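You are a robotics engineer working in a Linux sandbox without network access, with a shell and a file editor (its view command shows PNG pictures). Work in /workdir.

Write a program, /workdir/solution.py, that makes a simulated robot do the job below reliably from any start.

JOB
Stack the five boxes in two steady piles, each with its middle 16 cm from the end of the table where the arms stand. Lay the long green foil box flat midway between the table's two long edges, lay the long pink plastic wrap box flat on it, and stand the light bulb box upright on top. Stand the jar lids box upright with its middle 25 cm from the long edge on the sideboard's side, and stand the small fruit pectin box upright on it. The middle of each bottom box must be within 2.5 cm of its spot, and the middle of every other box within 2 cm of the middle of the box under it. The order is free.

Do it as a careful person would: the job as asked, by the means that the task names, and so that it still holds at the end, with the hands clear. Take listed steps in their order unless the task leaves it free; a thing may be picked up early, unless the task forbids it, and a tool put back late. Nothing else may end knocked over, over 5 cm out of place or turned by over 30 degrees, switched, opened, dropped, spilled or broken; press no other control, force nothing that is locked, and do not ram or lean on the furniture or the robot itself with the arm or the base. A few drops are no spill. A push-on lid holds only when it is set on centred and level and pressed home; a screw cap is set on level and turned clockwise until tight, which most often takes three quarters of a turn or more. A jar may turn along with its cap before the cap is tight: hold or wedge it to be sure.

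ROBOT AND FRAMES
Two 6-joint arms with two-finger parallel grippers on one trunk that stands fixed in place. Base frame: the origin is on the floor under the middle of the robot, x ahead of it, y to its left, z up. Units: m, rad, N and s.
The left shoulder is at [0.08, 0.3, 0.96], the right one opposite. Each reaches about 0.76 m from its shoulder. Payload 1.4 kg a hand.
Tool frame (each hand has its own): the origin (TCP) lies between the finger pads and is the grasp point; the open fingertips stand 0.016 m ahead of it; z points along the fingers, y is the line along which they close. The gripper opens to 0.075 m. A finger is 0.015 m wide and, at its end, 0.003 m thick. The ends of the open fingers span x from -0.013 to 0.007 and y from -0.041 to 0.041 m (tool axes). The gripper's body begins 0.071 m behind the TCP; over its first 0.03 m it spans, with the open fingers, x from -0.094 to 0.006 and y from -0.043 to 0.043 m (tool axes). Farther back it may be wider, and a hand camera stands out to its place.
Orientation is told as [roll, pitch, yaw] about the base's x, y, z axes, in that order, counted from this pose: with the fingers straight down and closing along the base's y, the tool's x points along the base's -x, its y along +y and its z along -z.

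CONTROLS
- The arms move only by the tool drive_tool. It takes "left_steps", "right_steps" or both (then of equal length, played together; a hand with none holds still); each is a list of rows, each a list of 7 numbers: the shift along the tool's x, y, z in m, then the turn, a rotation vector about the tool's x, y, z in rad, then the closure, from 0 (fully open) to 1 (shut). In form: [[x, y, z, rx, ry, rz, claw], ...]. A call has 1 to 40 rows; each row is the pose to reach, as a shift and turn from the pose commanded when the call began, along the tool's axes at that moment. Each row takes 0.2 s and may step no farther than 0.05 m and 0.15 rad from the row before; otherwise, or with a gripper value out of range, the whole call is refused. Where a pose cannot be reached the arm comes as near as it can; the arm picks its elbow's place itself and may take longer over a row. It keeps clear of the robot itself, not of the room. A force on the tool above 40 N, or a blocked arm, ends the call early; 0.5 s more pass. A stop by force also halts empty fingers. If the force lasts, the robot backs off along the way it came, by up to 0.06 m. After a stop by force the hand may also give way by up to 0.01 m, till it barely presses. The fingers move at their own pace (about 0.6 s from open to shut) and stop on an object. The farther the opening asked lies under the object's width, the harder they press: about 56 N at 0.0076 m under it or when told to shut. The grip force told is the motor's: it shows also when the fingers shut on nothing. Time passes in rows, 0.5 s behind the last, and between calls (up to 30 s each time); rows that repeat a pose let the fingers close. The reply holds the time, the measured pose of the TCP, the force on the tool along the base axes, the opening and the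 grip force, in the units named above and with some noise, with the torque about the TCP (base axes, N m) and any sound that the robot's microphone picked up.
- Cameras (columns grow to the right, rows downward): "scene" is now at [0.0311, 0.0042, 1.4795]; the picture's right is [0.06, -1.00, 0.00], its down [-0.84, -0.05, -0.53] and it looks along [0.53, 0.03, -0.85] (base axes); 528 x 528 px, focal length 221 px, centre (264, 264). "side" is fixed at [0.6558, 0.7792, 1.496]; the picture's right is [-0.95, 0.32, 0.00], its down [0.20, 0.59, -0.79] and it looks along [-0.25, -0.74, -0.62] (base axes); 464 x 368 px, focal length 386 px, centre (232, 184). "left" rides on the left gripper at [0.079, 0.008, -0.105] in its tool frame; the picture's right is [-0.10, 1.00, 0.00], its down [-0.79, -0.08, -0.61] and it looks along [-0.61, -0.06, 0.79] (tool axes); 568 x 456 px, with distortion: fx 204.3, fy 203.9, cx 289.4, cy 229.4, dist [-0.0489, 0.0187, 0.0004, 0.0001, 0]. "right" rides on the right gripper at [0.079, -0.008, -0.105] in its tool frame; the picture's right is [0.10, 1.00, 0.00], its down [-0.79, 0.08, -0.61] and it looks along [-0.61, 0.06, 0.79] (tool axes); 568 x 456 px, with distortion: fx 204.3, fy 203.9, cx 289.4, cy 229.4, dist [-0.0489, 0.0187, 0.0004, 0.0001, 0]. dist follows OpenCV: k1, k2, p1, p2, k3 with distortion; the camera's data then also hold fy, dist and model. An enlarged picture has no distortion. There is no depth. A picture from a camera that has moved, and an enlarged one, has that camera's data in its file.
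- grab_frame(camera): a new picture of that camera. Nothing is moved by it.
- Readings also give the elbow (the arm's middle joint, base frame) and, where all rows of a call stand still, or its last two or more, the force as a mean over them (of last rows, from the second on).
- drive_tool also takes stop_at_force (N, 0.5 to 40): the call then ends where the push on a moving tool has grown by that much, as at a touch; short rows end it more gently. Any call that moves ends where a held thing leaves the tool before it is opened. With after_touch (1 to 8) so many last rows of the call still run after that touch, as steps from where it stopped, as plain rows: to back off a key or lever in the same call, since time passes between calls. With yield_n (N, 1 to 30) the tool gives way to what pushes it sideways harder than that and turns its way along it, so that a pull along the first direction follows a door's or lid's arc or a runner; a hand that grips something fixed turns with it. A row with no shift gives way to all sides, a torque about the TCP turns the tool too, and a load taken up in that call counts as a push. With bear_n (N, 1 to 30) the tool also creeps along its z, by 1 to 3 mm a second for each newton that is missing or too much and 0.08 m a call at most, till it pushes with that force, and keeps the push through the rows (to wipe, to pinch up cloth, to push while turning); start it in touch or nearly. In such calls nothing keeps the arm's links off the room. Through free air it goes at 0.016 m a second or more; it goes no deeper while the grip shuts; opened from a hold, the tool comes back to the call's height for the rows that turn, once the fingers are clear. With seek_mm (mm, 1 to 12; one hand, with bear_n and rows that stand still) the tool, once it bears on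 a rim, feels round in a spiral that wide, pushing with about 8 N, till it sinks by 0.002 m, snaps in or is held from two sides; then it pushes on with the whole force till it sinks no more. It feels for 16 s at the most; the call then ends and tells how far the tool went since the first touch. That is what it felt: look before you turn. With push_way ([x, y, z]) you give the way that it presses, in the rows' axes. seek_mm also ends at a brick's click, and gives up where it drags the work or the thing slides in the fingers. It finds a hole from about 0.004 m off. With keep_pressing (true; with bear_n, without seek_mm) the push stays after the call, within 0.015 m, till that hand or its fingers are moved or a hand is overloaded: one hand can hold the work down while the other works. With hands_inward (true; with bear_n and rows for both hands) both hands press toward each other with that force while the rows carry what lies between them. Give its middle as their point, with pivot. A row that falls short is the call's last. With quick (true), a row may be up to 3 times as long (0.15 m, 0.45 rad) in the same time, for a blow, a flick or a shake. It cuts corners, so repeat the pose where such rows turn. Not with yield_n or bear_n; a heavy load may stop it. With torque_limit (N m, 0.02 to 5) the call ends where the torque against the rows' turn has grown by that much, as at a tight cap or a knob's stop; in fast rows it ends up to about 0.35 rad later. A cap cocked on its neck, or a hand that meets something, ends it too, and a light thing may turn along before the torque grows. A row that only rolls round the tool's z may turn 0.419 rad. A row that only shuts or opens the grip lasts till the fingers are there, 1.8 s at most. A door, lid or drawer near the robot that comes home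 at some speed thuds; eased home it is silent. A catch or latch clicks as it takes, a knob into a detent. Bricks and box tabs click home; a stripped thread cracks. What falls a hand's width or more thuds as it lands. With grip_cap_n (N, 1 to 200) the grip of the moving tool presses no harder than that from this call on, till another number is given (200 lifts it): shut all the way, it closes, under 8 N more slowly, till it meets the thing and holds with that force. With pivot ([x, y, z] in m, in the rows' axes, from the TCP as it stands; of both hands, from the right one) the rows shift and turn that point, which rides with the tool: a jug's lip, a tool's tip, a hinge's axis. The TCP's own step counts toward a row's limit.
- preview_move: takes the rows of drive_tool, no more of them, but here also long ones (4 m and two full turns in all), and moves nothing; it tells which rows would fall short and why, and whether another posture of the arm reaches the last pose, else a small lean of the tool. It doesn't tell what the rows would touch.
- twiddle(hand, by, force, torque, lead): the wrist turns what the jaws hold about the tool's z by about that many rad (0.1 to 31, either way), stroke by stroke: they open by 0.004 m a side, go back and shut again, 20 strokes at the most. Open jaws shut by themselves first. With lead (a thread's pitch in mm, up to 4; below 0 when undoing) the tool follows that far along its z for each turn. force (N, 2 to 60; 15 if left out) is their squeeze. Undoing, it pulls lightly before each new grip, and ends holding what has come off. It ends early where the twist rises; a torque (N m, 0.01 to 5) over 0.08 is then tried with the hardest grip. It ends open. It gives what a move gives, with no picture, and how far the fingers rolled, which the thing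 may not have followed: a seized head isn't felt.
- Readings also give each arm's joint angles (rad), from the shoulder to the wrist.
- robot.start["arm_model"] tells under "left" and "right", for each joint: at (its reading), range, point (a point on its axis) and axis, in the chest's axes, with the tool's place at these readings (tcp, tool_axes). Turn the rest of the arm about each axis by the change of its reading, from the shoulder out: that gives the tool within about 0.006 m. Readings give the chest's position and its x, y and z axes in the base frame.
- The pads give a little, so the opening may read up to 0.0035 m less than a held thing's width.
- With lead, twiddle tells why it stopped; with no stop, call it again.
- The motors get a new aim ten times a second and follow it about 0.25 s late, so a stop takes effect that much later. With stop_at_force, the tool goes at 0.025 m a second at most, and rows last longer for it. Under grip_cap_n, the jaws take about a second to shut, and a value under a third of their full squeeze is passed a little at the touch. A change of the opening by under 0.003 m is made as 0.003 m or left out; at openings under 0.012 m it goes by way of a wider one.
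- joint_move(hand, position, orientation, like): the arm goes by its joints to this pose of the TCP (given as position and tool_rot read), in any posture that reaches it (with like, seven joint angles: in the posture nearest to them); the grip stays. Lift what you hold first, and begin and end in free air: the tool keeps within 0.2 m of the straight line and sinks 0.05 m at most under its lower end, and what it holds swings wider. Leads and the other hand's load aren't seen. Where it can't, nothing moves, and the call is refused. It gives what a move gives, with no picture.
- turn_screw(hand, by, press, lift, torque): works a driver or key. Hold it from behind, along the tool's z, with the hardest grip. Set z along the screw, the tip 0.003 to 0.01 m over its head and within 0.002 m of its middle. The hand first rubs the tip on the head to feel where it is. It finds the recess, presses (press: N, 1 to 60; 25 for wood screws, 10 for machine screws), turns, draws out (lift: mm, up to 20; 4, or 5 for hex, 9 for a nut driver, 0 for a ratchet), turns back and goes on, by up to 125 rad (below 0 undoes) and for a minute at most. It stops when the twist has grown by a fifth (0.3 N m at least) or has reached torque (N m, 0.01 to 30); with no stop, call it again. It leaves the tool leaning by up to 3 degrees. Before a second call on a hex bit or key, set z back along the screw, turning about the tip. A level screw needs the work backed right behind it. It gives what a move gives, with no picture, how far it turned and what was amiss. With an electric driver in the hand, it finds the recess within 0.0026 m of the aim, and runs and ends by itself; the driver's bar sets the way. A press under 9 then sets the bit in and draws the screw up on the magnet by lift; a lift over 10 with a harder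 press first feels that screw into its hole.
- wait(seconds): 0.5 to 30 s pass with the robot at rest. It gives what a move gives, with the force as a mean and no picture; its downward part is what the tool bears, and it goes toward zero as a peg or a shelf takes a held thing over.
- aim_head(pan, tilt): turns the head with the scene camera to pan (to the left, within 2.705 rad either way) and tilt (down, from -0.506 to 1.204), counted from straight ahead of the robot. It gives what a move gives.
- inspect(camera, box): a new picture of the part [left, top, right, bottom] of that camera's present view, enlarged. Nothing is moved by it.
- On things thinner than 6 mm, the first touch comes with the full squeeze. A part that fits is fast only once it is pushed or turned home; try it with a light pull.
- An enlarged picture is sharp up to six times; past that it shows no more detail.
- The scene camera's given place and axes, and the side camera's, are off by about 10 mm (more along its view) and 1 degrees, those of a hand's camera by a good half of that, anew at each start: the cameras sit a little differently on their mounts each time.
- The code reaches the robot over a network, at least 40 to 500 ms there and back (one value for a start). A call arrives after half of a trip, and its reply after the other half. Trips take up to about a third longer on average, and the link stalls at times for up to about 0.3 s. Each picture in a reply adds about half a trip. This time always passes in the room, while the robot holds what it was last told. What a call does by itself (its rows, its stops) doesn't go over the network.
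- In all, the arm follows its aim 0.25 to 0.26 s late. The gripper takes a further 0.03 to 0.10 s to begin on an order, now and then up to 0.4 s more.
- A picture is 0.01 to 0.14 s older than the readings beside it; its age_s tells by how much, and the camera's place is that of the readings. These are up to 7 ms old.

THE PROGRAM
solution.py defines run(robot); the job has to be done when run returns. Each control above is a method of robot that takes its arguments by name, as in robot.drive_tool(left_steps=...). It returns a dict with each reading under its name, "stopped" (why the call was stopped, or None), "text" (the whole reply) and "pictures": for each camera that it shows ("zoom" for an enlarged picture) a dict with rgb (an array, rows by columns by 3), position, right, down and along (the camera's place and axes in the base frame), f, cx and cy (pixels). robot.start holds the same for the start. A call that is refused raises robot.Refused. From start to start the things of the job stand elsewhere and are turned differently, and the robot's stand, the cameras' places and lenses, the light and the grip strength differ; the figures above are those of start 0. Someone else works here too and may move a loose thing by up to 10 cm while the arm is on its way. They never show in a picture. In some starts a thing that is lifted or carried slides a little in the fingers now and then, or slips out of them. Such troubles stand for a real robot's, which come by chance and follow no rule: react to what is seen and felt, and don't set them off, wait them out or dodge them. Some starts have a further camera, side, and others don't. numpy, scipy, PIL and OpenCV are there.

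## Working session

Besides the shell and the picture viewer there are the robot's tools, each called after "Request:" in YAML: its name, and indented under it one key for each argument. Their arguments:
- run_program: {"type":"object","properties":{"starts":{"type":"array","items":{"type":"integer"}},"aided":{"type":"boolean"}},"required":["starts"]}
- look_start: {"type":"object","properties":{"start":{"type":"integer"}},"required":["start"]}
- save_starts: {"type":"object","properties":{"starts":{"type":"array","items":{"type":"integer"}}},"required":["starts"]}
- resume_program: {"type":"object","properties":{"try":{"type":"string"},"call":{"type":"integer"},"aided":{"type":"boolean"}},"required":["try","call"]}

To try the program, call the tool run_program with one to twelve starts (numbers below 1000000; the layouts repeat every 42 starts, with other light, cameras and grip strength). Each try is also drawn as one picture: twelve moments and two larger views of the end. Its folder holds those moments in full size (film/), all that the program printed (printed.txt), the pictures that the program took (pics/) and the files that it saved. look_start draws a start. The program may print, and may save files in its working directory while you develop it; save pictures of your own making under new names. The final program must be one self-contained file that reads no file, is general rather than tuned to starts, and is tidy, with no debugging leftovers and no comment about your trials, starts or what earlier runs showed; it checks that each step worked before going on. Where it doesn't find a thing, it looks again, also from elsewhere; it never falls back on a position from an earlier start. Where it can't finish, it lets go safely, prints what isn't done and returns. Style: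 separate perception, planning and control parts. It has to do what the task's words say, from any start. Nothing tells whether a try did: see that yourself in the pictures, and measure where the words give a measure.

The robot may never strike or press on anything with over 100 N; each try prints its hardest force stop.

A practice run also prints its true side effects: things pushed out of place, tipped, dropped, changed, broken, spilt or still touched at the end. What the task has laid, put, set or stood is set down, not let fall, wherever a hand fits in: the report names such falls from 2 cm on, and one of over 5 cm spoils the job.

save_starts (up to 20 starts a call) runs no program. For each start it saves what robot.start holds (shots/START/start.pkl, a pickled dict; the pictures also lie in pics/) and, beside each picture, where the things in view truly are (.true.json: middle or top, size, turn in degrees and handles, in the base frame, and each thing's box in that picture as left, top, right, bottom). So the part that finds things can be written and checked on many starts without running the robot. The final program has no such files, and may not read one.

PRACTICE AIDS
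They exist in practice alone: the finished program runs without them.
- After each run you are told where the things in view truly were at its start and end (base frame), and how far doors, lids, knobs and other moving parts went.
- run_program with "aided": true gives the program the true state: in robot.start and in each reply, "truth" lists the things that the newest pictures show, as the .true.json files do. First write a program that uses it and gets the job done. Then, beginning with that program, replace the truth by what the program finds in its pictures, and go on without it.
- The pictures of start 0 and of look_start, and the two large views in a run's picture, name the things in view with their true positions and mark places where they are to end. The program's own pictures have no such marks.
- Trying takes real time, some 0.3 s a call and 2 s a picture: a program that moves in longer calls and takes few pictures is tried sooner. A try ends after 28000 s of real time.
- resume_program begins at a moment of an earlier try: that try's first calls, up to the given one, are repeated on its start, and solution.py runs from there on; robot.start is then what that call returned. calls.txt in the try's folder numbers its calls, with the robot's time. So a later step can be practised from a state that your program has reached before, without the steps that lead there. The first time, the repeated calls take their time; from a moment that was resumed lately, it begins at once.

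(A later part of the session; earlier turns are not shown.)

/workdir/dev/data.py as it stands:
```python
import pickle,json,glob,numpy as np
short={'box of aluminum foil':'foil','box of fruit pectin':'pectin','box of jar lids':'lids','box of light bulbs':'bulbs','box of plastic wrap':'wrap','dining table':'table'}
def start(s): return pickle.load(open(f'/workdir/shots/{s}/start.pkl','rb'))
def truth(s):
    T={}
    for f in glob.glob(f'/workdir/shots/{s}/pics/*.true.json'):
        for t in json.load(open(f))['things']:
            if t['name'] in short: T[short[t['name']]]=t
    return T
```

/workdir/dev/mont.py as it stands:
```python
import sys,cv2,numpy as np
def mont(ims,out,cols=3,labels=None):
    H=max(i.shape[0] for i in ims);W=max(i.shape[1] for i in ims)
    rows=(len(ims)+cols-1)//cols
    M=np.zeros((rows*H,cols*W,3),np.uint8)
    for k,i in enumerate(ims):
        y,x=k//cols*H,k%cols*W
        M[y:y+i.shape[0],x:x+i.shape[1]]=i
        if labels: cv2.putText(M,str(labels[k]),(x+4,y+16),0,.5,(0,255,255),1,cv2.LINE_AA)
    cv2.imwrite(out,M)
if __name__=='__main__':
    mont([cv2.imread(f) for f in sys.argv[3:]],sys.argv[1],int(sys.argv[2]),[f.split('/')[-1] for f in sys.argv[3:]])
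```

Request:
run_program:
  starts: [1,3,5,7,9,12,13,18]
  aided: true

```text
start 1: the program ran to its end; ended at 108 s after 41 calls; force stops 0; side effects: none; picture: runs/007_start1/film.png
truly, at the start (base frame, m): box of aluminum foil middle [0.495, -0.021, 0.785], turned 91.0 degrees; box of plastic wrap middle [0.507, 0.175, 0.785], turned 90.0 degrees; box of light bulbs middle [0.489, 0.409, 0.817], turned 90.0 degrees; box of jar lids middle [0.559, -0.187, 0.805], turned 90.0 degrees; box of fruit pectin middle [0.439, -0.218, 0.81], turned 180.0 degrees
truly, at the end (base frame, m): box of aluminum foil middle [0.495, -0.021, 0.785], turned 91.0 degrees; box of plastic wrap middle [0.507, 0.175, 0.785], turned 90.0 degrees; box of light bulbs middle [0.415, 0.479, 0.817], turned 95.0 degrees; box of jar lids middle [0.559, -0.187, 0.805], turned 90.0 degrees; box of fruit pectin middle [0.439, -0.218, 0.81], turned 180.0 degrees
box of light bulbs left (array([-2.3107,  0.0306,  1.6189]), array([-0.3878, -0.3896,  0.4018]))
box of light bulbs left (array([ 0.6928, -0.6704,  7.4382]), array([ 0.2854, -0.6876, -0.1853]))
box of plastic wrap left (array([-0.7036,  0.0939,  3.7658]), array([-0.2821, -0.3134,  0.0068]))
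box of plastic wrap left (array([-0.3311,  1.304 , -5.2806]), array([-0.0035,  0.9968,  0.2288]))
box of aluminum foil left (array([1.6823, 2.4882, 4.8653]), array([-0.4311, -0.2256, -0.1575]))
box of aluminum foil left (array([-1.823 ,  3.4922, -7.2499]), array([ 0.5425,  0.9185, -0.2093]))
box of aluminum foil right (array([ 1.6988, -0.7864,  5.2422]), array([ 0.6638, -0.2994, -0.0491]))
box of fruit pectin right (array([ 1.0023,  0.903 , -3.6854]), array([-0.5732,  0.2283,  0.173 ]))
box of fruit pectin right (array([ 0.4991,  0.5024, -0.3616]), array([-0.5731,  0.1137,  0.1725]))
box of jar lids right (array([-0.0385, -2.1052,  3.9948]), array([-0.1188, -0.6297, -0.6752]))
box of jar lids right (array([ 0.7806, -2.7552,  3.6982]), array([-0.6035, -0.6214, -0.1182]))
[dev] real 102s cpu 1s calls 41

start 3: the program ran to its end; ended at 90 s after 41 calls; force stops 0; side effects: none; picture: runs/007_start3/film.png
truly, at the start (base frame, m): box of aluminum foil middle [0.615, -0.102, 0.788], turned 88.0 degrees; box of plastic wrap middle [0.516, 0.111, 0.785], turned 90.0 degrees; box of light bulbs middle [0.452, 0.333, 0.817], turned 90.0 degrees; box of jar lids middle [0.526, -0.264, 0.805], turned 90.0 degrees; box of fruit pectin middle [0.393, -0.14, 0.81], turned 180.0 degrees
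truly, at the end (base frame, m): box of aluminum foil middle [0.615, -0.102, 0.788], turned 88.0 degrees; box of plastic wrap middle [0.516, 0.111, 0.785], turned 90.0 degrees; box of light bulbs middle [0.452, 0.333, 0.817], turned 90.0 degrees; box of jar lids middle [0.526, -0.264, 0.805], turned 90.0 degrees; box of fruit pectin middle [0.393, -0.14, 0.81], turned 180.0 degrees
box of light bulbs left (array([-2.5405,  0.1543,  1.8441]), array([-0.1119, -0.0004, -0.2748]))
box of light bulbs left (array([ 0.5396, -0.4445, -0.1345]), array([-0.186 ,  0.0013,  0.5617]))
box of plastic wrap left (array([1.3593, 1.1962, 4.3484]), array([-0.1136, -0.4859, -0.0203]))
box of plastic wrap left (array([ 0.4718, -1.1982,  1.3834]), array([ 0.1725, -0.2869,  0.1723]))
box of aluminum foil left (array([-1.3348,  1.9712, -9.0412]), array([ 0.8864,  1.2012, -0.1837]))
box of aluminum foil left (array([ 0.4437, -2.0226,  7.7065]), array([-0.2058, -0.8948, -0.2047]))
box of aluminum foil right (array([ 0.357 , -0.1533,  3.7771]), array([ 0.3608, -0.21  ,  0.17  ]))
box of aluminum foil right (array([-1.4992, -1.3357,  4.6589]), array([ 0.3458,  0.3201, -0.0873]))
box of fruit pectin right (array([ 2.4037, -1.6116, -4.1511]), array([-0.7448,  0.1137,  0.1153]))
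box of fruit pectin right (array([ 1.7037, -1.3116,  1.9039]), array([-0.4008, -0.1722,  0.0567]))
box of jar lids right (array([-1.5996,  1.8923,  1.6134]), array([-0.2278, -0.1727,  0.6189]))
box of jar lids right (array([-2.5129,  0.7841,  3.9654]), array([-0.2285, -0.1148,  0.275 ]))
[dev] real 87s cpu 1s calls 41

start 5: the program ran to its end; ended at 87 s after 38 calls; force stops 0; side effects: none; picture: runs/007_start5/film.png
truly, at the start (base frame, m): box of aluminum foil middle [0.563, -0.099, 0.787], turned 91.0 degrees; box of plastic wrap middle [0.582, 0.137, 0.785], turned 90.0 degrees; box of light bulbs middle [0.509, 0.346, 0.817], turned 90.0 degrees; box of jar lids middle [0.618, -0.355, 0.805], turned 90.0 degrees; box of fruit pectin middle [0.467, -0.298, 0.81], turned 180.0 degrees
truly, at the end (base frame, m): box of aluminum foil middle [0.563, -0.099, 0.787], turned 91.0 degrees; box of plastic wrap middle [0.596, 0.039, 0.785], turned 88.0 degrees; box of light bulbs middle [0.509, 0.346, 0.817], turned 90.0 degrees; box of jar lids middle [0.618, -0.355, 0.805], turned 90.0 degrees; box of fruit pectin middle [0.467, -0.298, 0.81], turned 180.0 degrees
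box of light bulbs left (array([-2.2091,  0.4349,  1.7753]), array([-0.1113, -0.1149, -0.332 ]))
box of light bulbs left (array([-2.7918,  0.5097,  2.8305]), array([-0.477 , -0.0818, -0.0675]))
box of plastic wrap left (array([-2.3805,  1.505 ,  2.7875]), array([-0.1021,  0.3623, -0.3339]))
box of plastic wrap left (array([ 0.8256, -0.5968,  4.5128]), array([ 0.2683, -0.399 , -0.3017]))
box of aluminum foil left (array([-0.4842,  3.1036, -0.0664]), array([ 0.236 ,  0.624 , -0.3007]))
box of aluminum foil left (array([-2.0787, -1.0014,  5.6373]), array([ 0.0735, -0.4216, -0.0817]))
box of aluminum foil right (array([-1.6941, -0.3978,  2.3032]), array([0.2073, 0.1913, 0.211 ]))
box of aluminum foil right (array([-0.8902,  0.3037,  4.1212]), array([-0.0535, -0.2827,  0.2667]))
box of fruit pectin right (array([ 1.6955,  0.8502, -4.6393]), array([-0.2873,  0.1158, -0.2862]))
box of fruit pectin right (array([-2.8014, -0.2044,  2.0957]), array([-0.2884, -0.2277, -0.4016]))
[dev] real 80s cpu 1s calls 38

start 7: the program ran to its end; ended at 90 s after 42 calls; force stops 0; side effects: none; picture: runs/007_start7/film.png
truly, at the start (base frame, m): box of aluminum foil middle [0.639, 0.007, 0.787], turned 94.0 degrees; dining table top [1.25, 0.15, 0.76], turned 90.0 degrees; box of plastic wrap middle [0.569, 0.127, 0.785], turned 90.0 degrees; box of light bulbs middle [0.499, 0.409, 0.817], turned 90.0 degrees; box of jar lids middle [0.517, -0.248, 0.805], turned 90.0 degrees; box of fruit pectin middle [0.446, -0.078, 0.81], turned 180.0 degrees
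truly, at the end (base frame, m): box of aluminum foil middle [0.639, 0.007, 0.787], turned 94.0 degrees; box of plastic wrap middle [0.569, 0.127, 0.785], turned 90.0 degrees; box of light bulbs middle [0.555, 0.356, 0.817], turned 92.0 degrees; box of jar lids middle [0.517, -0.248, 0.805], turned 90.0 degrees; box of fruit pectin middle [0.446, -0.078, 0.81], turned 180.0 degrees
box of light bulbs left (array([-3.0619,  0.076 ,  2.2214]), array([-0.1873,  0.0004, -0.2178]))
box of light bulbs left (array([-1.6813, -1.4501,  2.7213]), array([ 0.4011,  0.1136, -0.1598]))
box of plastic wrap left (array([-2.0913,  1.4186,  2.6157]), array([-0.1015,  0.3056, -0.1627]))
box of plastic wrap left (array([ 0.1057, -0.6341,  2.9369]), array([ 0.3926, -0.773 , -0.3289]))
box of aluminum foil left (array([ -0.8837,   2.7257, -10.4438]), array([ 0.177 ,  1.0836, -0.3386]))
box of aluminum foil left (array([-1.992 , -1.6681, -3.4412]), array([ 0.4504,  0.0779, -0.0697]))
box of aluminum foil right (array([-2.1695, -1.6373,  2.8486]), array([-0.0089,  0.3967,  0.3989]))
box of aluminum foil right (array([1.2343, 0.1638, 9.2967]), array([ 0.0652, -0.8791, -0.0279]))
box of fruit pectin right (array([ 2.0426, -0.1046, -5.1614]), array([-0.3893, -0.0135,  0.4693]))
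box of fruit pectin right (array([-0.4565,  0.5956,  4.7252]), array([-0.1734, -0.8019, -0.2304]))
box of jar lids right (array([ 0.7796,  0.5075, -5.2312]), array([-0.2887,  0.6862,  0.3877]))
box of jar lids right (array([ 1.5797, -0.3925, -0.0862]), array([-0.287 ,  0.228 ,  0.3315]))
[dev] real 89s cpu 1s calls 42

start 9: the program ran to its end; ended at 72 s after 35 calls; force stops 0; side effects: none; picture: runs/007_start9/film.png
truly, at the start (base frame, m): box of aluminum foil middle [0.528, 0.037, 0.785], turned 90.0 degrees; box of plastic wrap middle [0.634, 0.152, 0.785], turned 90.0 degrees; box of light bulbs middle [0.613, 0.536, 0.817], turned 90.0 degrees; box of jar lids middle [0.607, -0.254, 0.805], turned 90.0 degrees; box of fruit pectin middle [0.473, -0.191, 0.81], turned 180.0 degrees
truly, at the end (base frame, m): box of aluminum foil middle [0.528, 0.037, 0.785], turned 90.0 degrees; box of plastic wrap middle [0.634, 0.152, 0.785], turned 90.0 degrees; box of light bulbs middle [0.613, 0.536, 0.817], turned 90.0 degrees; box of jar lids middle [0.607, -0.254, 0.805], turned 90.0 degrees; box of fruit pectin middle [0.473, -0.191, 0.81], turned 180.0 degrees
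box of light bulbs left (array([-0.9598, -0.4087,  2.7506]), array([-0.7018, -0.7021,  0.3338]))
box of plastic wrap left (array([0.9226, 3.6085, 5.3721]), array([ 0.2588, -0.4971,  0.0079]))
box of plastic wrap left (array([-0.4206,  1.6072, -6.7943]), array([-0.0021,  1.0806,  0.2295]))
box of aluminum foil left (array([-1.1111,  0.2035, -7.6208]), array([ 0.2631,  0.82  , -0.2817]))
box of aluminum foil left (array([ 1.8867, -2.2954,  5.603 ]), array([-0.2703, -0.7981, -0.3289]))
box of aluminum foil right (array([-2.3128, -1.5746,  3.9894]), array([-0.1066,  0.1908,  0.4676]))
box of aluminum foil right (array([-0.164 , -0.4996,  6.3282]), array([ 0.4444, -0.0238, -0.0283]))
box of fruit pectin right (array([ 2.2161,  1.4975, -3.8653]), array([-0.3957, -0.0833, -0.2418]))
box of fruit pectin right (array([0.6161, 0.1976, 3.1762]), array([-0.289 , -0.9158, -0.2888]))
[dev] real 69s cpu 1s calls 35

start 12: the program ran to its end; ended at 100 s after 42 calls; force stops 0; side effects: none; picture: runs/007_start12/film.png
truly, at the start (base frame, m): box of aluminum foil middle [0.559, 0.062, 0.785], turned 90.0 degrees; box of plastic wrap middle [0.411, 0.212, 0.785], turned 90.0 degrees; box of light bulbs middle [0.468, 0.371, 0.817], turned 90.0 degrees; box of jar lids middle [0.525, -0.263, 0.805], turned 90.0 degrees; box of fruit pectin middle [0.367, -0.263, 0.81], turned 180.0 degrees; woven placemat middle [0.769, -0.2, 0.762], its own corners [[0.984, -0.358, 0.763], [0.987, -0.057, 0.763], [0.564, -0.049, 0.762], [0.561, -0.349, 0.763]], 100% lying open; woven placemat middle [0.769, 0.4, 0.762], its own corners [[0.984, 0.242, 0.762], [0.987, 0.542, 0.762], [0.564, 0.551, 0.762], [0.561, 0.251, 0.764]], 100% lying open
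truly, at the end (base frame, m): box of aluminum foil middle [0.559, 0.062, 0.785], turned 90.0 degrees; box of plastic wrap middle [0.411, 0.212, 0.785], turned 90.0 degrees; box of light bulbs middle [0.468, 0.371, 0.817], turned 90.0 degrees; box of jar lids middle [0.525, -0.263, 0.805], turned 90.0 degrees; box of fruit pectin middle [0.367, -0.263, 0.81], turned 180.0 degrees
box of light bulbs left (array([-1.4989,  0.6034,  1.7924]), array([-0.4718, -0.4044,  0.3558]))
box of light bulbs left (array([-2.1021,  0.5949,  3.5341]), array([-0.4998,  0.0002,  0.1266]))
box of plastic wrap left (array([-3.1017,  1.3999,  2.0685]), array([-0.1724,  0.1148,  0.1148]))
box of plastic wrap left (array([ 2.7992, -0.1003,  4.7635]), array([-0.3441, -0.6872, -0.0021]))
box of aluminum foil left (array([1.7905, 0.9076, 3.8376]), array([-0.5184, -0.2675, -0.0716]))
box of aluminum foil left (array([ 0.9887, -0.4916,  6.6491]), array([-0.1101, -0.8546, -0.3839]))
box of aluminum foil right (array([-2.4848, -1.2244,  3.8445]), array([-0.194 ,  0.4939,  0.6957]))
box of aluminum foil right (array([1.5283, 1.2868, 4.991 ]), array([-0.0034, -0.7957,  0.113 ]))
box of fruit pectin right (array([ 1.3979,  0.8025, -2.2259]), array([-0.5144, -0.099 , -0.16  ]))
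box of fruit pectin right (array([ 0.4969, -0.9976,  3.1697]), array([-0.1157, -0.6875, -0.1726]))
box of jar lids right (array([-0.993 ,  0.7813,  1.8153]), array([-0.4752, -0.2886,  0.5374]))
box of jar lids right (array([-1.7985, -0.1016,  3.8519]), array([ 0.6848, -0.1133,  0.2741]))
[dev] real 100s cpu 1s calls 42

start 13: the program ran to its end; ended at 78 s after 40 calls; force stops 3, the hardest at 40 N; side effects: none; picture: runs/007_start13/film.png
truly, at the start (base frame, m): box of aluminum foil middle [0.527, 0.049, 0.785], turned 90.0 degrees; box of plastic wrap middle [0.57, 0.119, 0.785], turned 90.0 degrees; box of light bulbs middle [0.447, 0.399, 0.817], turned 90.0 degrees; box of jar lids middle [0.515, -0.258, 0.805], turned 90.0 degrees; box of fruit pectin middle [0.349, -0.167, 0.81], turned 180.0 degrees; woven placemat middle [0.769, -0.25, 0.762], its own corners [[0.984, -0.408, 0.763], [0.987, -0.107, 0.763], [0.564, -0.099, 0.762], [0.561, -0.399, 0.763]], 100% lying open; woven placemat middle [0.769, 0.35, 0.762], its own corners [[0.984, 0.192, 0.762], [0.987, 0.492, 0.762], [0.564, 0.501, 0.762], [0.561, 0.201, 0.764]], 100% lying open
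truly, at the end (base frame, m): box of aluminum foil middle [0.567, 0.069, 0.785], turned 90.0 degrees; dining table top [1.15, 0.05, 0.76], turned 90.0 degrees; box of plastic wrap middle [0.57, 0.119, 0.785], turned 90.0 degrees; box of light bulbs middle [0.447, 0.399, 0.817], turned 90.0 degrees; box of jar lids middle [0.515, -0.258, 0.805], turned 90.0 degrees; box of fruit pectin middle [0.349, -0.167, 0.81], turned 180.0 degrees; woven placemat middle [0.769, -0.25, 0.762], its own corners [[0.984, -0.408, 0.763], [0.987, -0.107, 0.763], [0.564, -0.099, 0.762], [0.561, -0.399, 0.763]], 100% lying open
box of light bulbs left (array([-2.4789,  0.4076,  1.8688]), array([-0.1146, -0.172 ,  0.0119]))
box of light bulbs left (array([-0.2008,  1.2102, -2.6392]), array([-0.1162,  0.4005,  0.5036]))
box of plastic wrap left (array([0.2258, 1.9731, 5.0717]), array([-0.2617, -0.2099, -0.236 ]))
box of plastic wrap left (array([ 1.129 , -0.7276,  9.2288]), array([ 0.1022, -1.1425, -0.3033]))
box of aluminum foil left (array([ 0.2646,  2.9682, -4.3789]), array([ 0.563 , -0.086 , -0.3009]))
box of aluminum foil left (array([-0.0635,  0.6635, -1.9023]), array([-0.1113,  0.5043, -0.2007]))
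box of aluminum foil right (array([-0.057 ,  0.3774,  5.8024]), array([ 0.4675, -0.2686,  0.1049]))
STOPPED stopped in row 4 (right hand): the force on the tool passed its limit at 40 N (the readings are from after the stop); the commanded pose is now the measured one
box of aluminum foil right (array([-4.5811, -6.281 , -4.4657]), array([-0.344 ,  1.4099, -0.5968]))
STOPPED stopped in row 2 (right hand): the force on the tool passed its limit at 40 N (the readings are from after the stop); the commanded pose is now the measured one
box of fruit pectin right (array([165.0976, 199.8009, -90.4888]), array([ -2.5158, -26.0207,  -0.0482]))
box of fruit pectin right (array([186.5936, 205.4993, -76.1892]), array([ -0.8781, -26.9154,  -0.0861]))
STOPPED stopped in row 8 (right hand): the force on the tool passed its limit at 40 N (the readings are from after the stop); the commanded pose is now the measured one
box of jar lids right (array([ 52.9091, 322.2113, -46.3326]), array([-17.3168, -35.1421,  68.1332]))
box of jar lids right (array([ 76.8235, 321.1085, -27.3775]), array([-14.0816, -37.57  ,  58.6222]))
[dev] real 84s cpu 1s calls 40

start 18: the program ran to its end; ended at 98 s after 40 calls; force stops 0; side effects: none; picture: runs/007_start18/film.png
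truly, at the start (base frame, m): box of aluminum foil middle [0.485, 0.017, 0.787], turned 92.0 degrees; dining table top [1.15, 0.15, 0.76], turned 90.0 degrees; box of plastic wrap middle [0.53, 0.199, 0.785], turned 90.0 degrees; box of light bulbs middle [0.4, 0.454, 0.817], turned 90.0 degrees; box of jar lids middle [0.454, -0.173, 0.805], turned 90.0 degrees; box of fruit pectin middle [0.366, -0.191, 0.81], turned 180.0 degrees; woven placemat middle [0.769, -0.15, 0.762], its own corners [[0.984, -0.308, 0.763], [0.987, -0.007, 0.763], [0.564, 0.001, 0.762], [0.561, -0.299, 0.763]], 100% lying open; woven placemat middle [0.769, 0.45, 0.762], its own corners [[0.984, 0.292, 0.762], [0.987, 0.592, 0.762], [0.564, 0.601, 0.762], [0.561, 0.301, 0.764]], 100% lying open
truly, at the end (base frame, m): box of aluminum foil middle [0.485, 0.017, 0.787], turned 92.0 degrees; box of plastic wrap middle [0.53, 0.199, 0.785], turned 90.0 degrees; box of light bulbs middle [0.369, 0.41, 0.817], turned 88.0 degrees; box of jar lids middle [0.454, -0.173, 0.805], turned 90.0 degrees; box of fruit pectin middle [0.366, -0.191, 0.81], turned 180.0 degrees
box of light bulbs left (array([-3.4878,  0.5183,  1.7877]), array([-0.1148, -0.1147,  0.1836]))
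box of light bulbs left (array([-1.4202,  1.4097, -2.6113]), array([-0.2886,  0.6287,  0.3878]))
box of plastic wrap left (array([-1.0671,  1.407 ,  3.7482]), array([-0.1685, -0.1984, -0.1448]))
box of plastic wrap left (array([0.1378, 0.3062, 4.2297]), array([ 0.2284, -0.3286, -0.094 ]))
box of aluminum foil left (array([ 0.2414,  1.3944, -0.3937]), array([ 0.002 ,  0.2752, -0.2295]))
box of aluminum foil left (array([ 0.4498, -2.0105,  6.8033]), array([-0.2252, -0.7712, -0.1561]))
box of aluminum foil right (array([-0.8108, -1.3145,  3.672 ]), array([0.162 , 0.0051, 0.231 ]))
box of aluminum foil right (array([-0.4146,  0.4831,  6.8607]), array([ 0.3879, -0.6976,  0.221 ]))
box of fruit pectin right (array([ 0.0094, -0.1986, -3.5917]), array([-0.8006,  0.6323, -0.2248]))
box of fruit pectin right (array([-0.49  ,  1.5016,  3.4061]), array([-0.1704, -0.7025,  0.1285]))
box of jar lids right (array([-0.7353, -0.444 ,  1.9745]), array([ 0.2292, -0.1179, -0.6761]))
box of jar lids right (array([ 1.2643, -2.3271,  4.1336]), array([-0.6072, -0.7078, -0.3052]))
[dev] real 94s cpu 1s calls 40
```

```bash
cd /workdir/dev; cat >> data.py <<'E'
import cv2,os
def log(run):
    out=[]
    with open(f'/workdir/runs/{run}/log.pkl','rb') as f:
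        while True:
            try: out.append(pickle.load(f))
            except EOFError: break
    files=sorted(glob.glob(f'/workdir/runs/{run}/pics/*.png'))
    files=[f for f in files if not os.path.basename(f).startswith('000')]
    k=0
    for name,kw,r in out:
        if not isinstance(r,dict): continue
        for c,p in r['pictures'].items():
            if name=='start': p['file']=f'/workdir/runs/{run}/pics/000_{c}.png'
            else:
                p['file']=files[k]; assert c in files[k],(c,files[k]); k+=1
            p['camera']=kw.get('camera',c)
    return out
def load(p):
    p=dict(p); p['rgb']=cv2.imread(p['file'])[...,::-1].copy(); return p
E
python3 - <<'E'
from data import *
for s in (1,5,7,13,18):
    last={}
    for i,(n,kw,r) in enumerate(log(f'007_start{s}')):
        for t in r.get('truth',[]):
            if t['name'].startswith('box'):
                c=np.array(t['centre'])
                if t['name'] in last and np.abs(last[t['name']]-c).max()>.002: print(s,i,n,r['t'],t['name'],last[t['name']],c,t['yaw'],t['tilt'],'hands',r['left_position'],r['right_position'])
                last[t['name']]=c
        if r['stopped']: print(s,i,r['t'],r['stopped'][:80],r['right_position'],r['right_tool_rot'],r['right_ft_force'])
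E
cd ../runs/007_start13/pics; python3 ../../../dev/mont.py /workdir/v/a.png 4 $(ls 0[1-9]*left.png 0[1-9]*right.png)
```

```text
1 15 drive_tool 21.9 box of light bulbs [0.489 0.409 0.817] [0.441 0.428 0.817] 92.0 0 hands [0.4896, 0.4084, 0.9312] [0.2008, -0.5229, 1.0391]
1 21 drive_tool 42.1 box of light bulbs [0.441 0.428 0.817] [0.415 0.479 0.817] 95.0 0 hands [0.2007, 0.5192, 1.0365] [0.2003, -0.5226, 1.039]
5 21 drive_tool 44.5 box of plastic wrap [0.582 0.137 0.785] [0.589 0.089 0.785] 89.0 0 hands [0.5828, 0.1364, 0.8626] [0.199, -0.5181, 1.0407]Traceback (most recent call last):
  File "<stdin>", line 8, in <module>
KeyError: 't'
```

View /workdir/v/a.png

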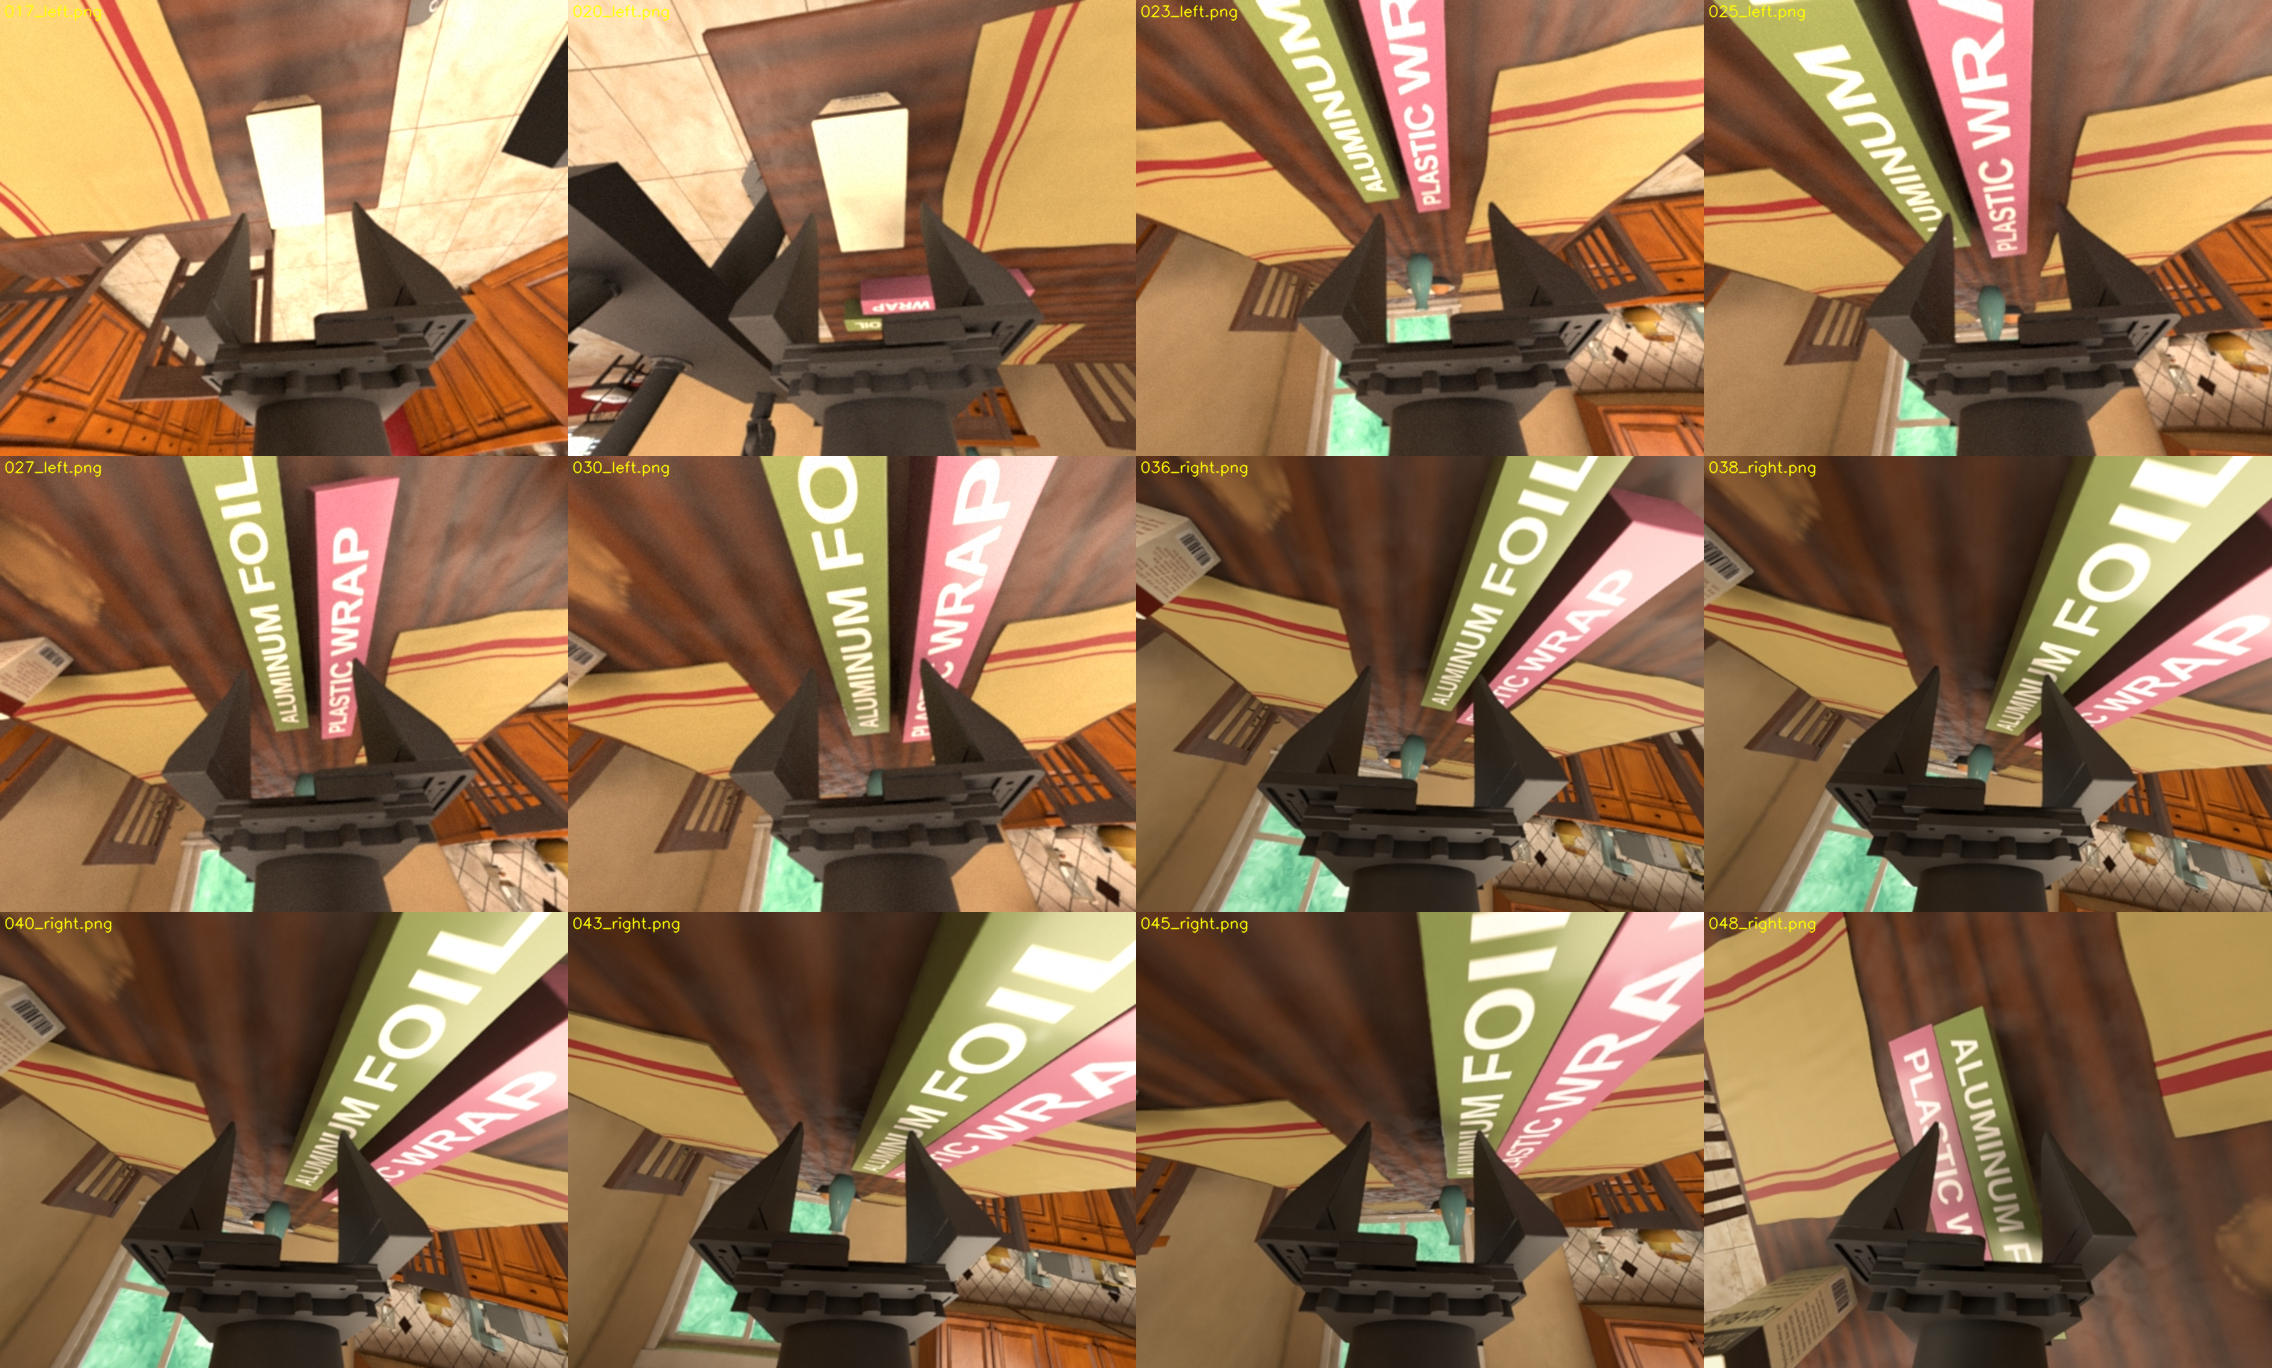

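```bash
cd /workdir/runs; python3 ../dev/mont.py /workdir/v/a.png 4 $(for s in 1 3 5 7 9 12 13 18; do ls 007_start$s/pics/*zoom.png | head -1; done) $(for s in 1 3 5 7 ; do ls 007_start$s/pics/*zoom.png | sed -n 4p; done)
```

```text
(no output)
```

View /workdir/v/a.png

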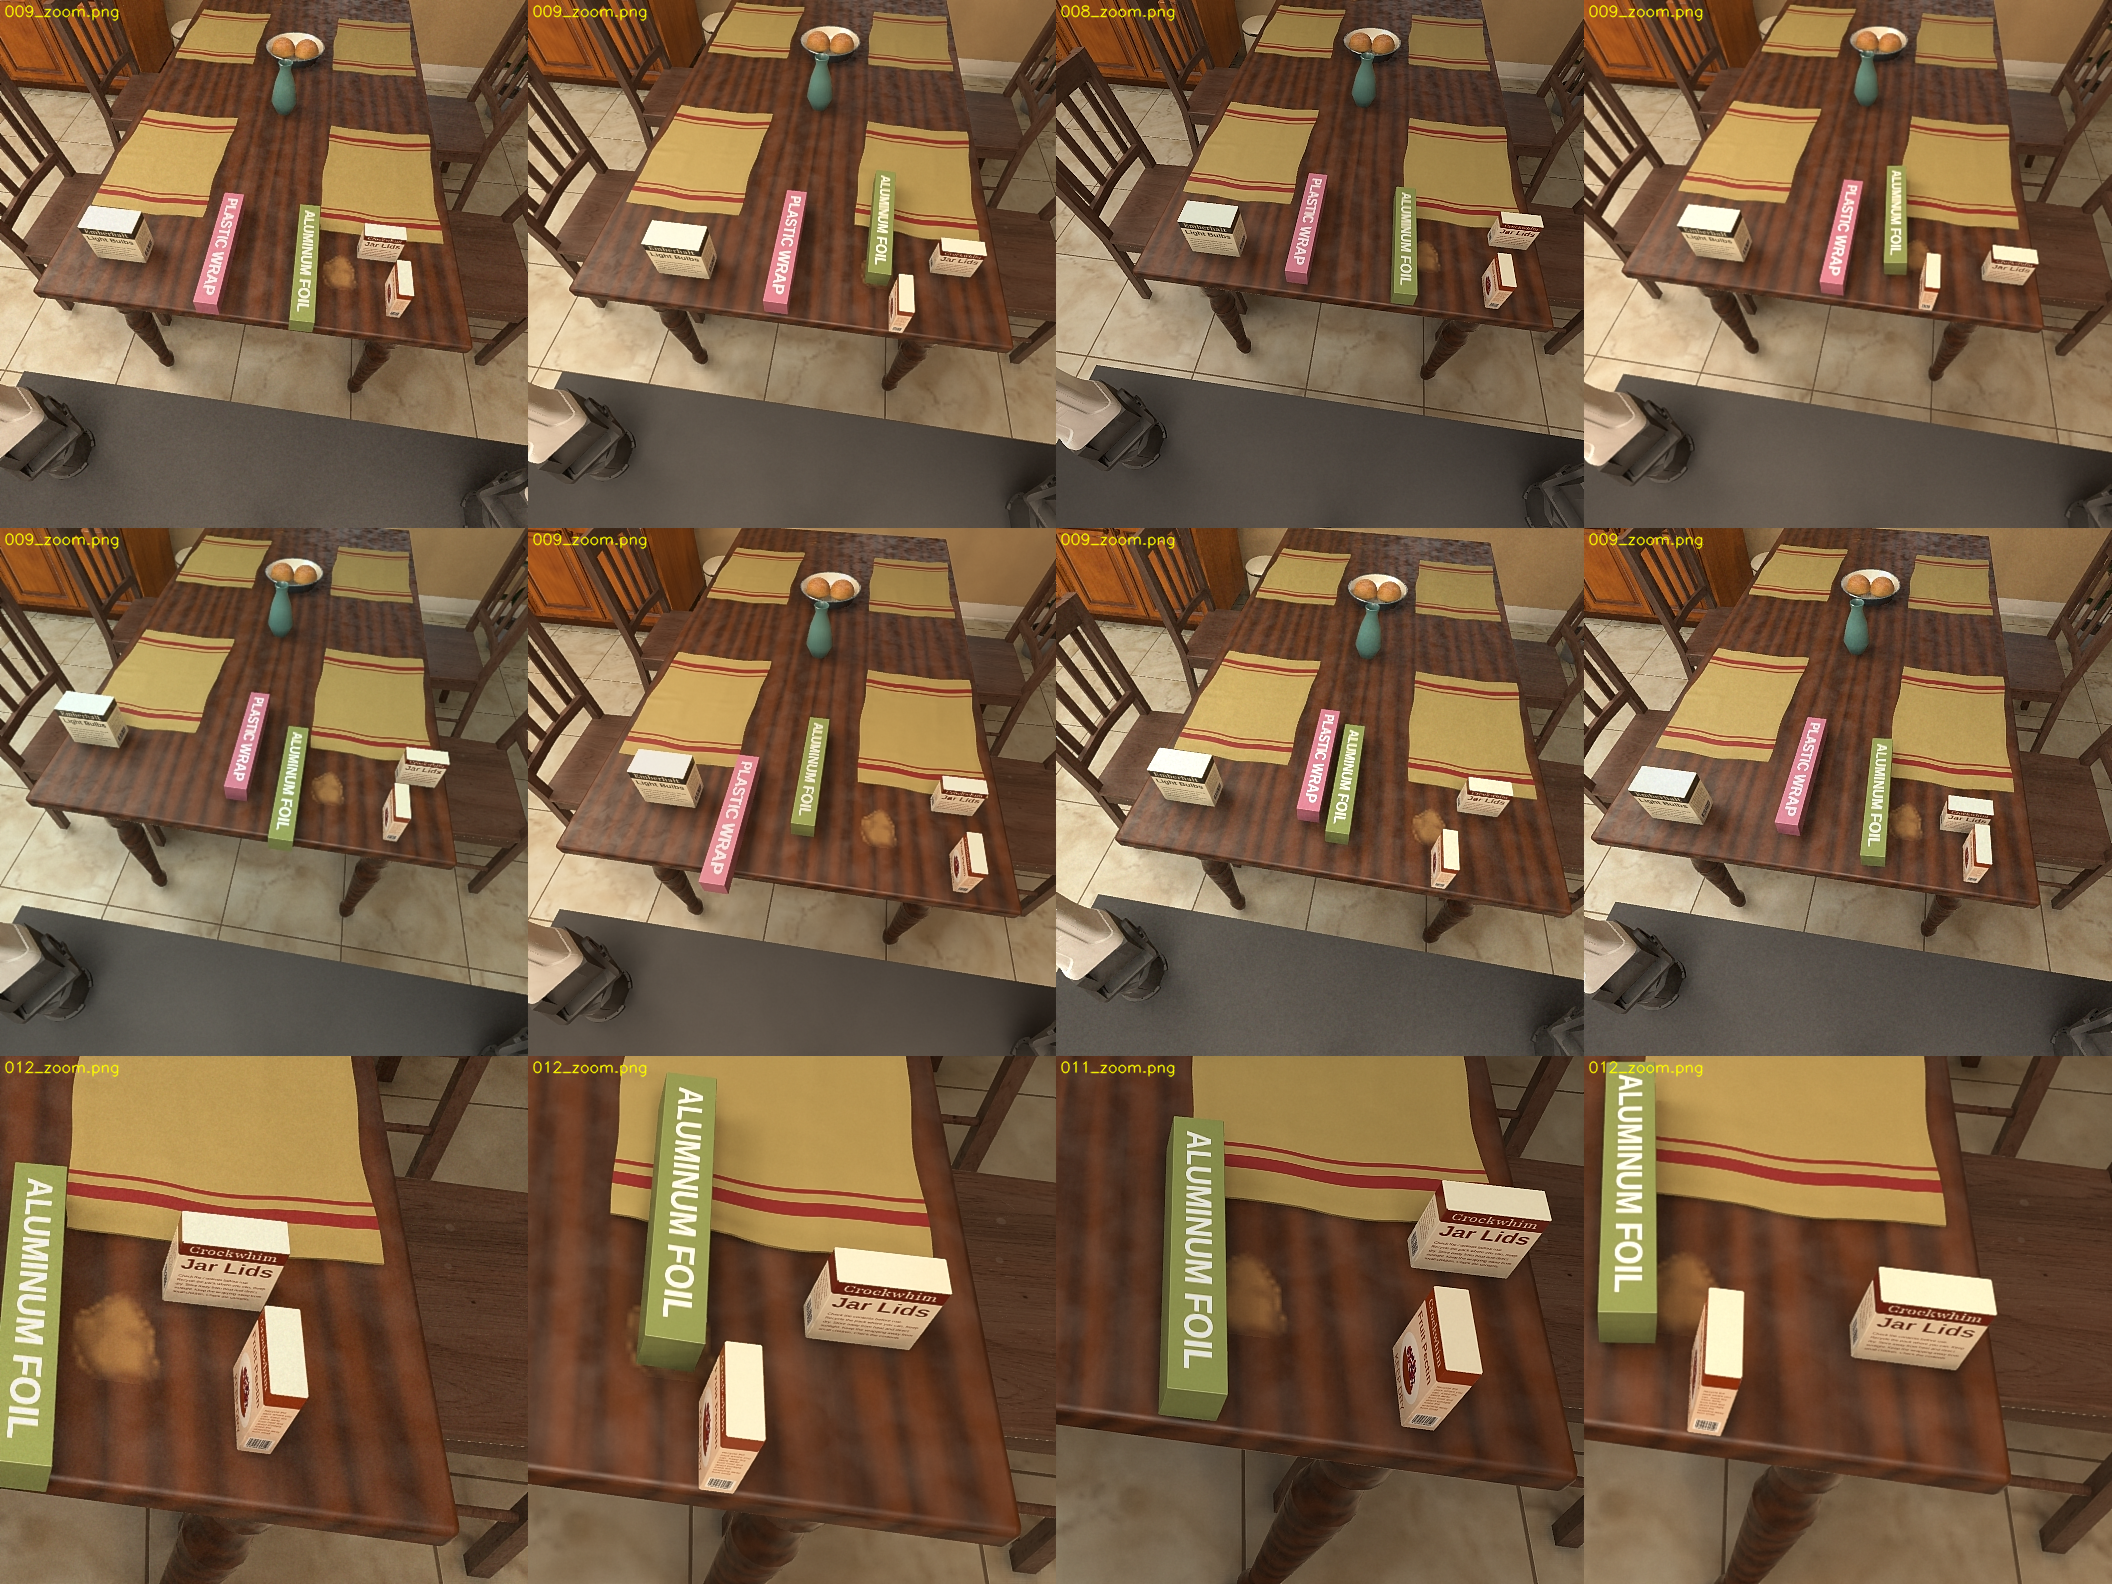

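```bash
cd /workdir/dev; python3 - <<'E'
from data import *
from mont import mont
L=log('005_start0')
ps=[load(r['pictures']['zoom']) for n,kw,r in L if n=='inspect']
a=cv2.resize(ps[1]['rgb'][160:480,240:520,::-1],None,fx=3,fy=3,interpolation=cv2.INTER_CUBIC)
b=cv2.resize(ps[3]['rgb'][60:460,0:400,::-1],None,fx=2.4,fy=2.4,interpolation=cv2.INTER_CUBIC)
mont([a,b],'/workdir/v/a.png',2)
E
```

```text
(no output)
```

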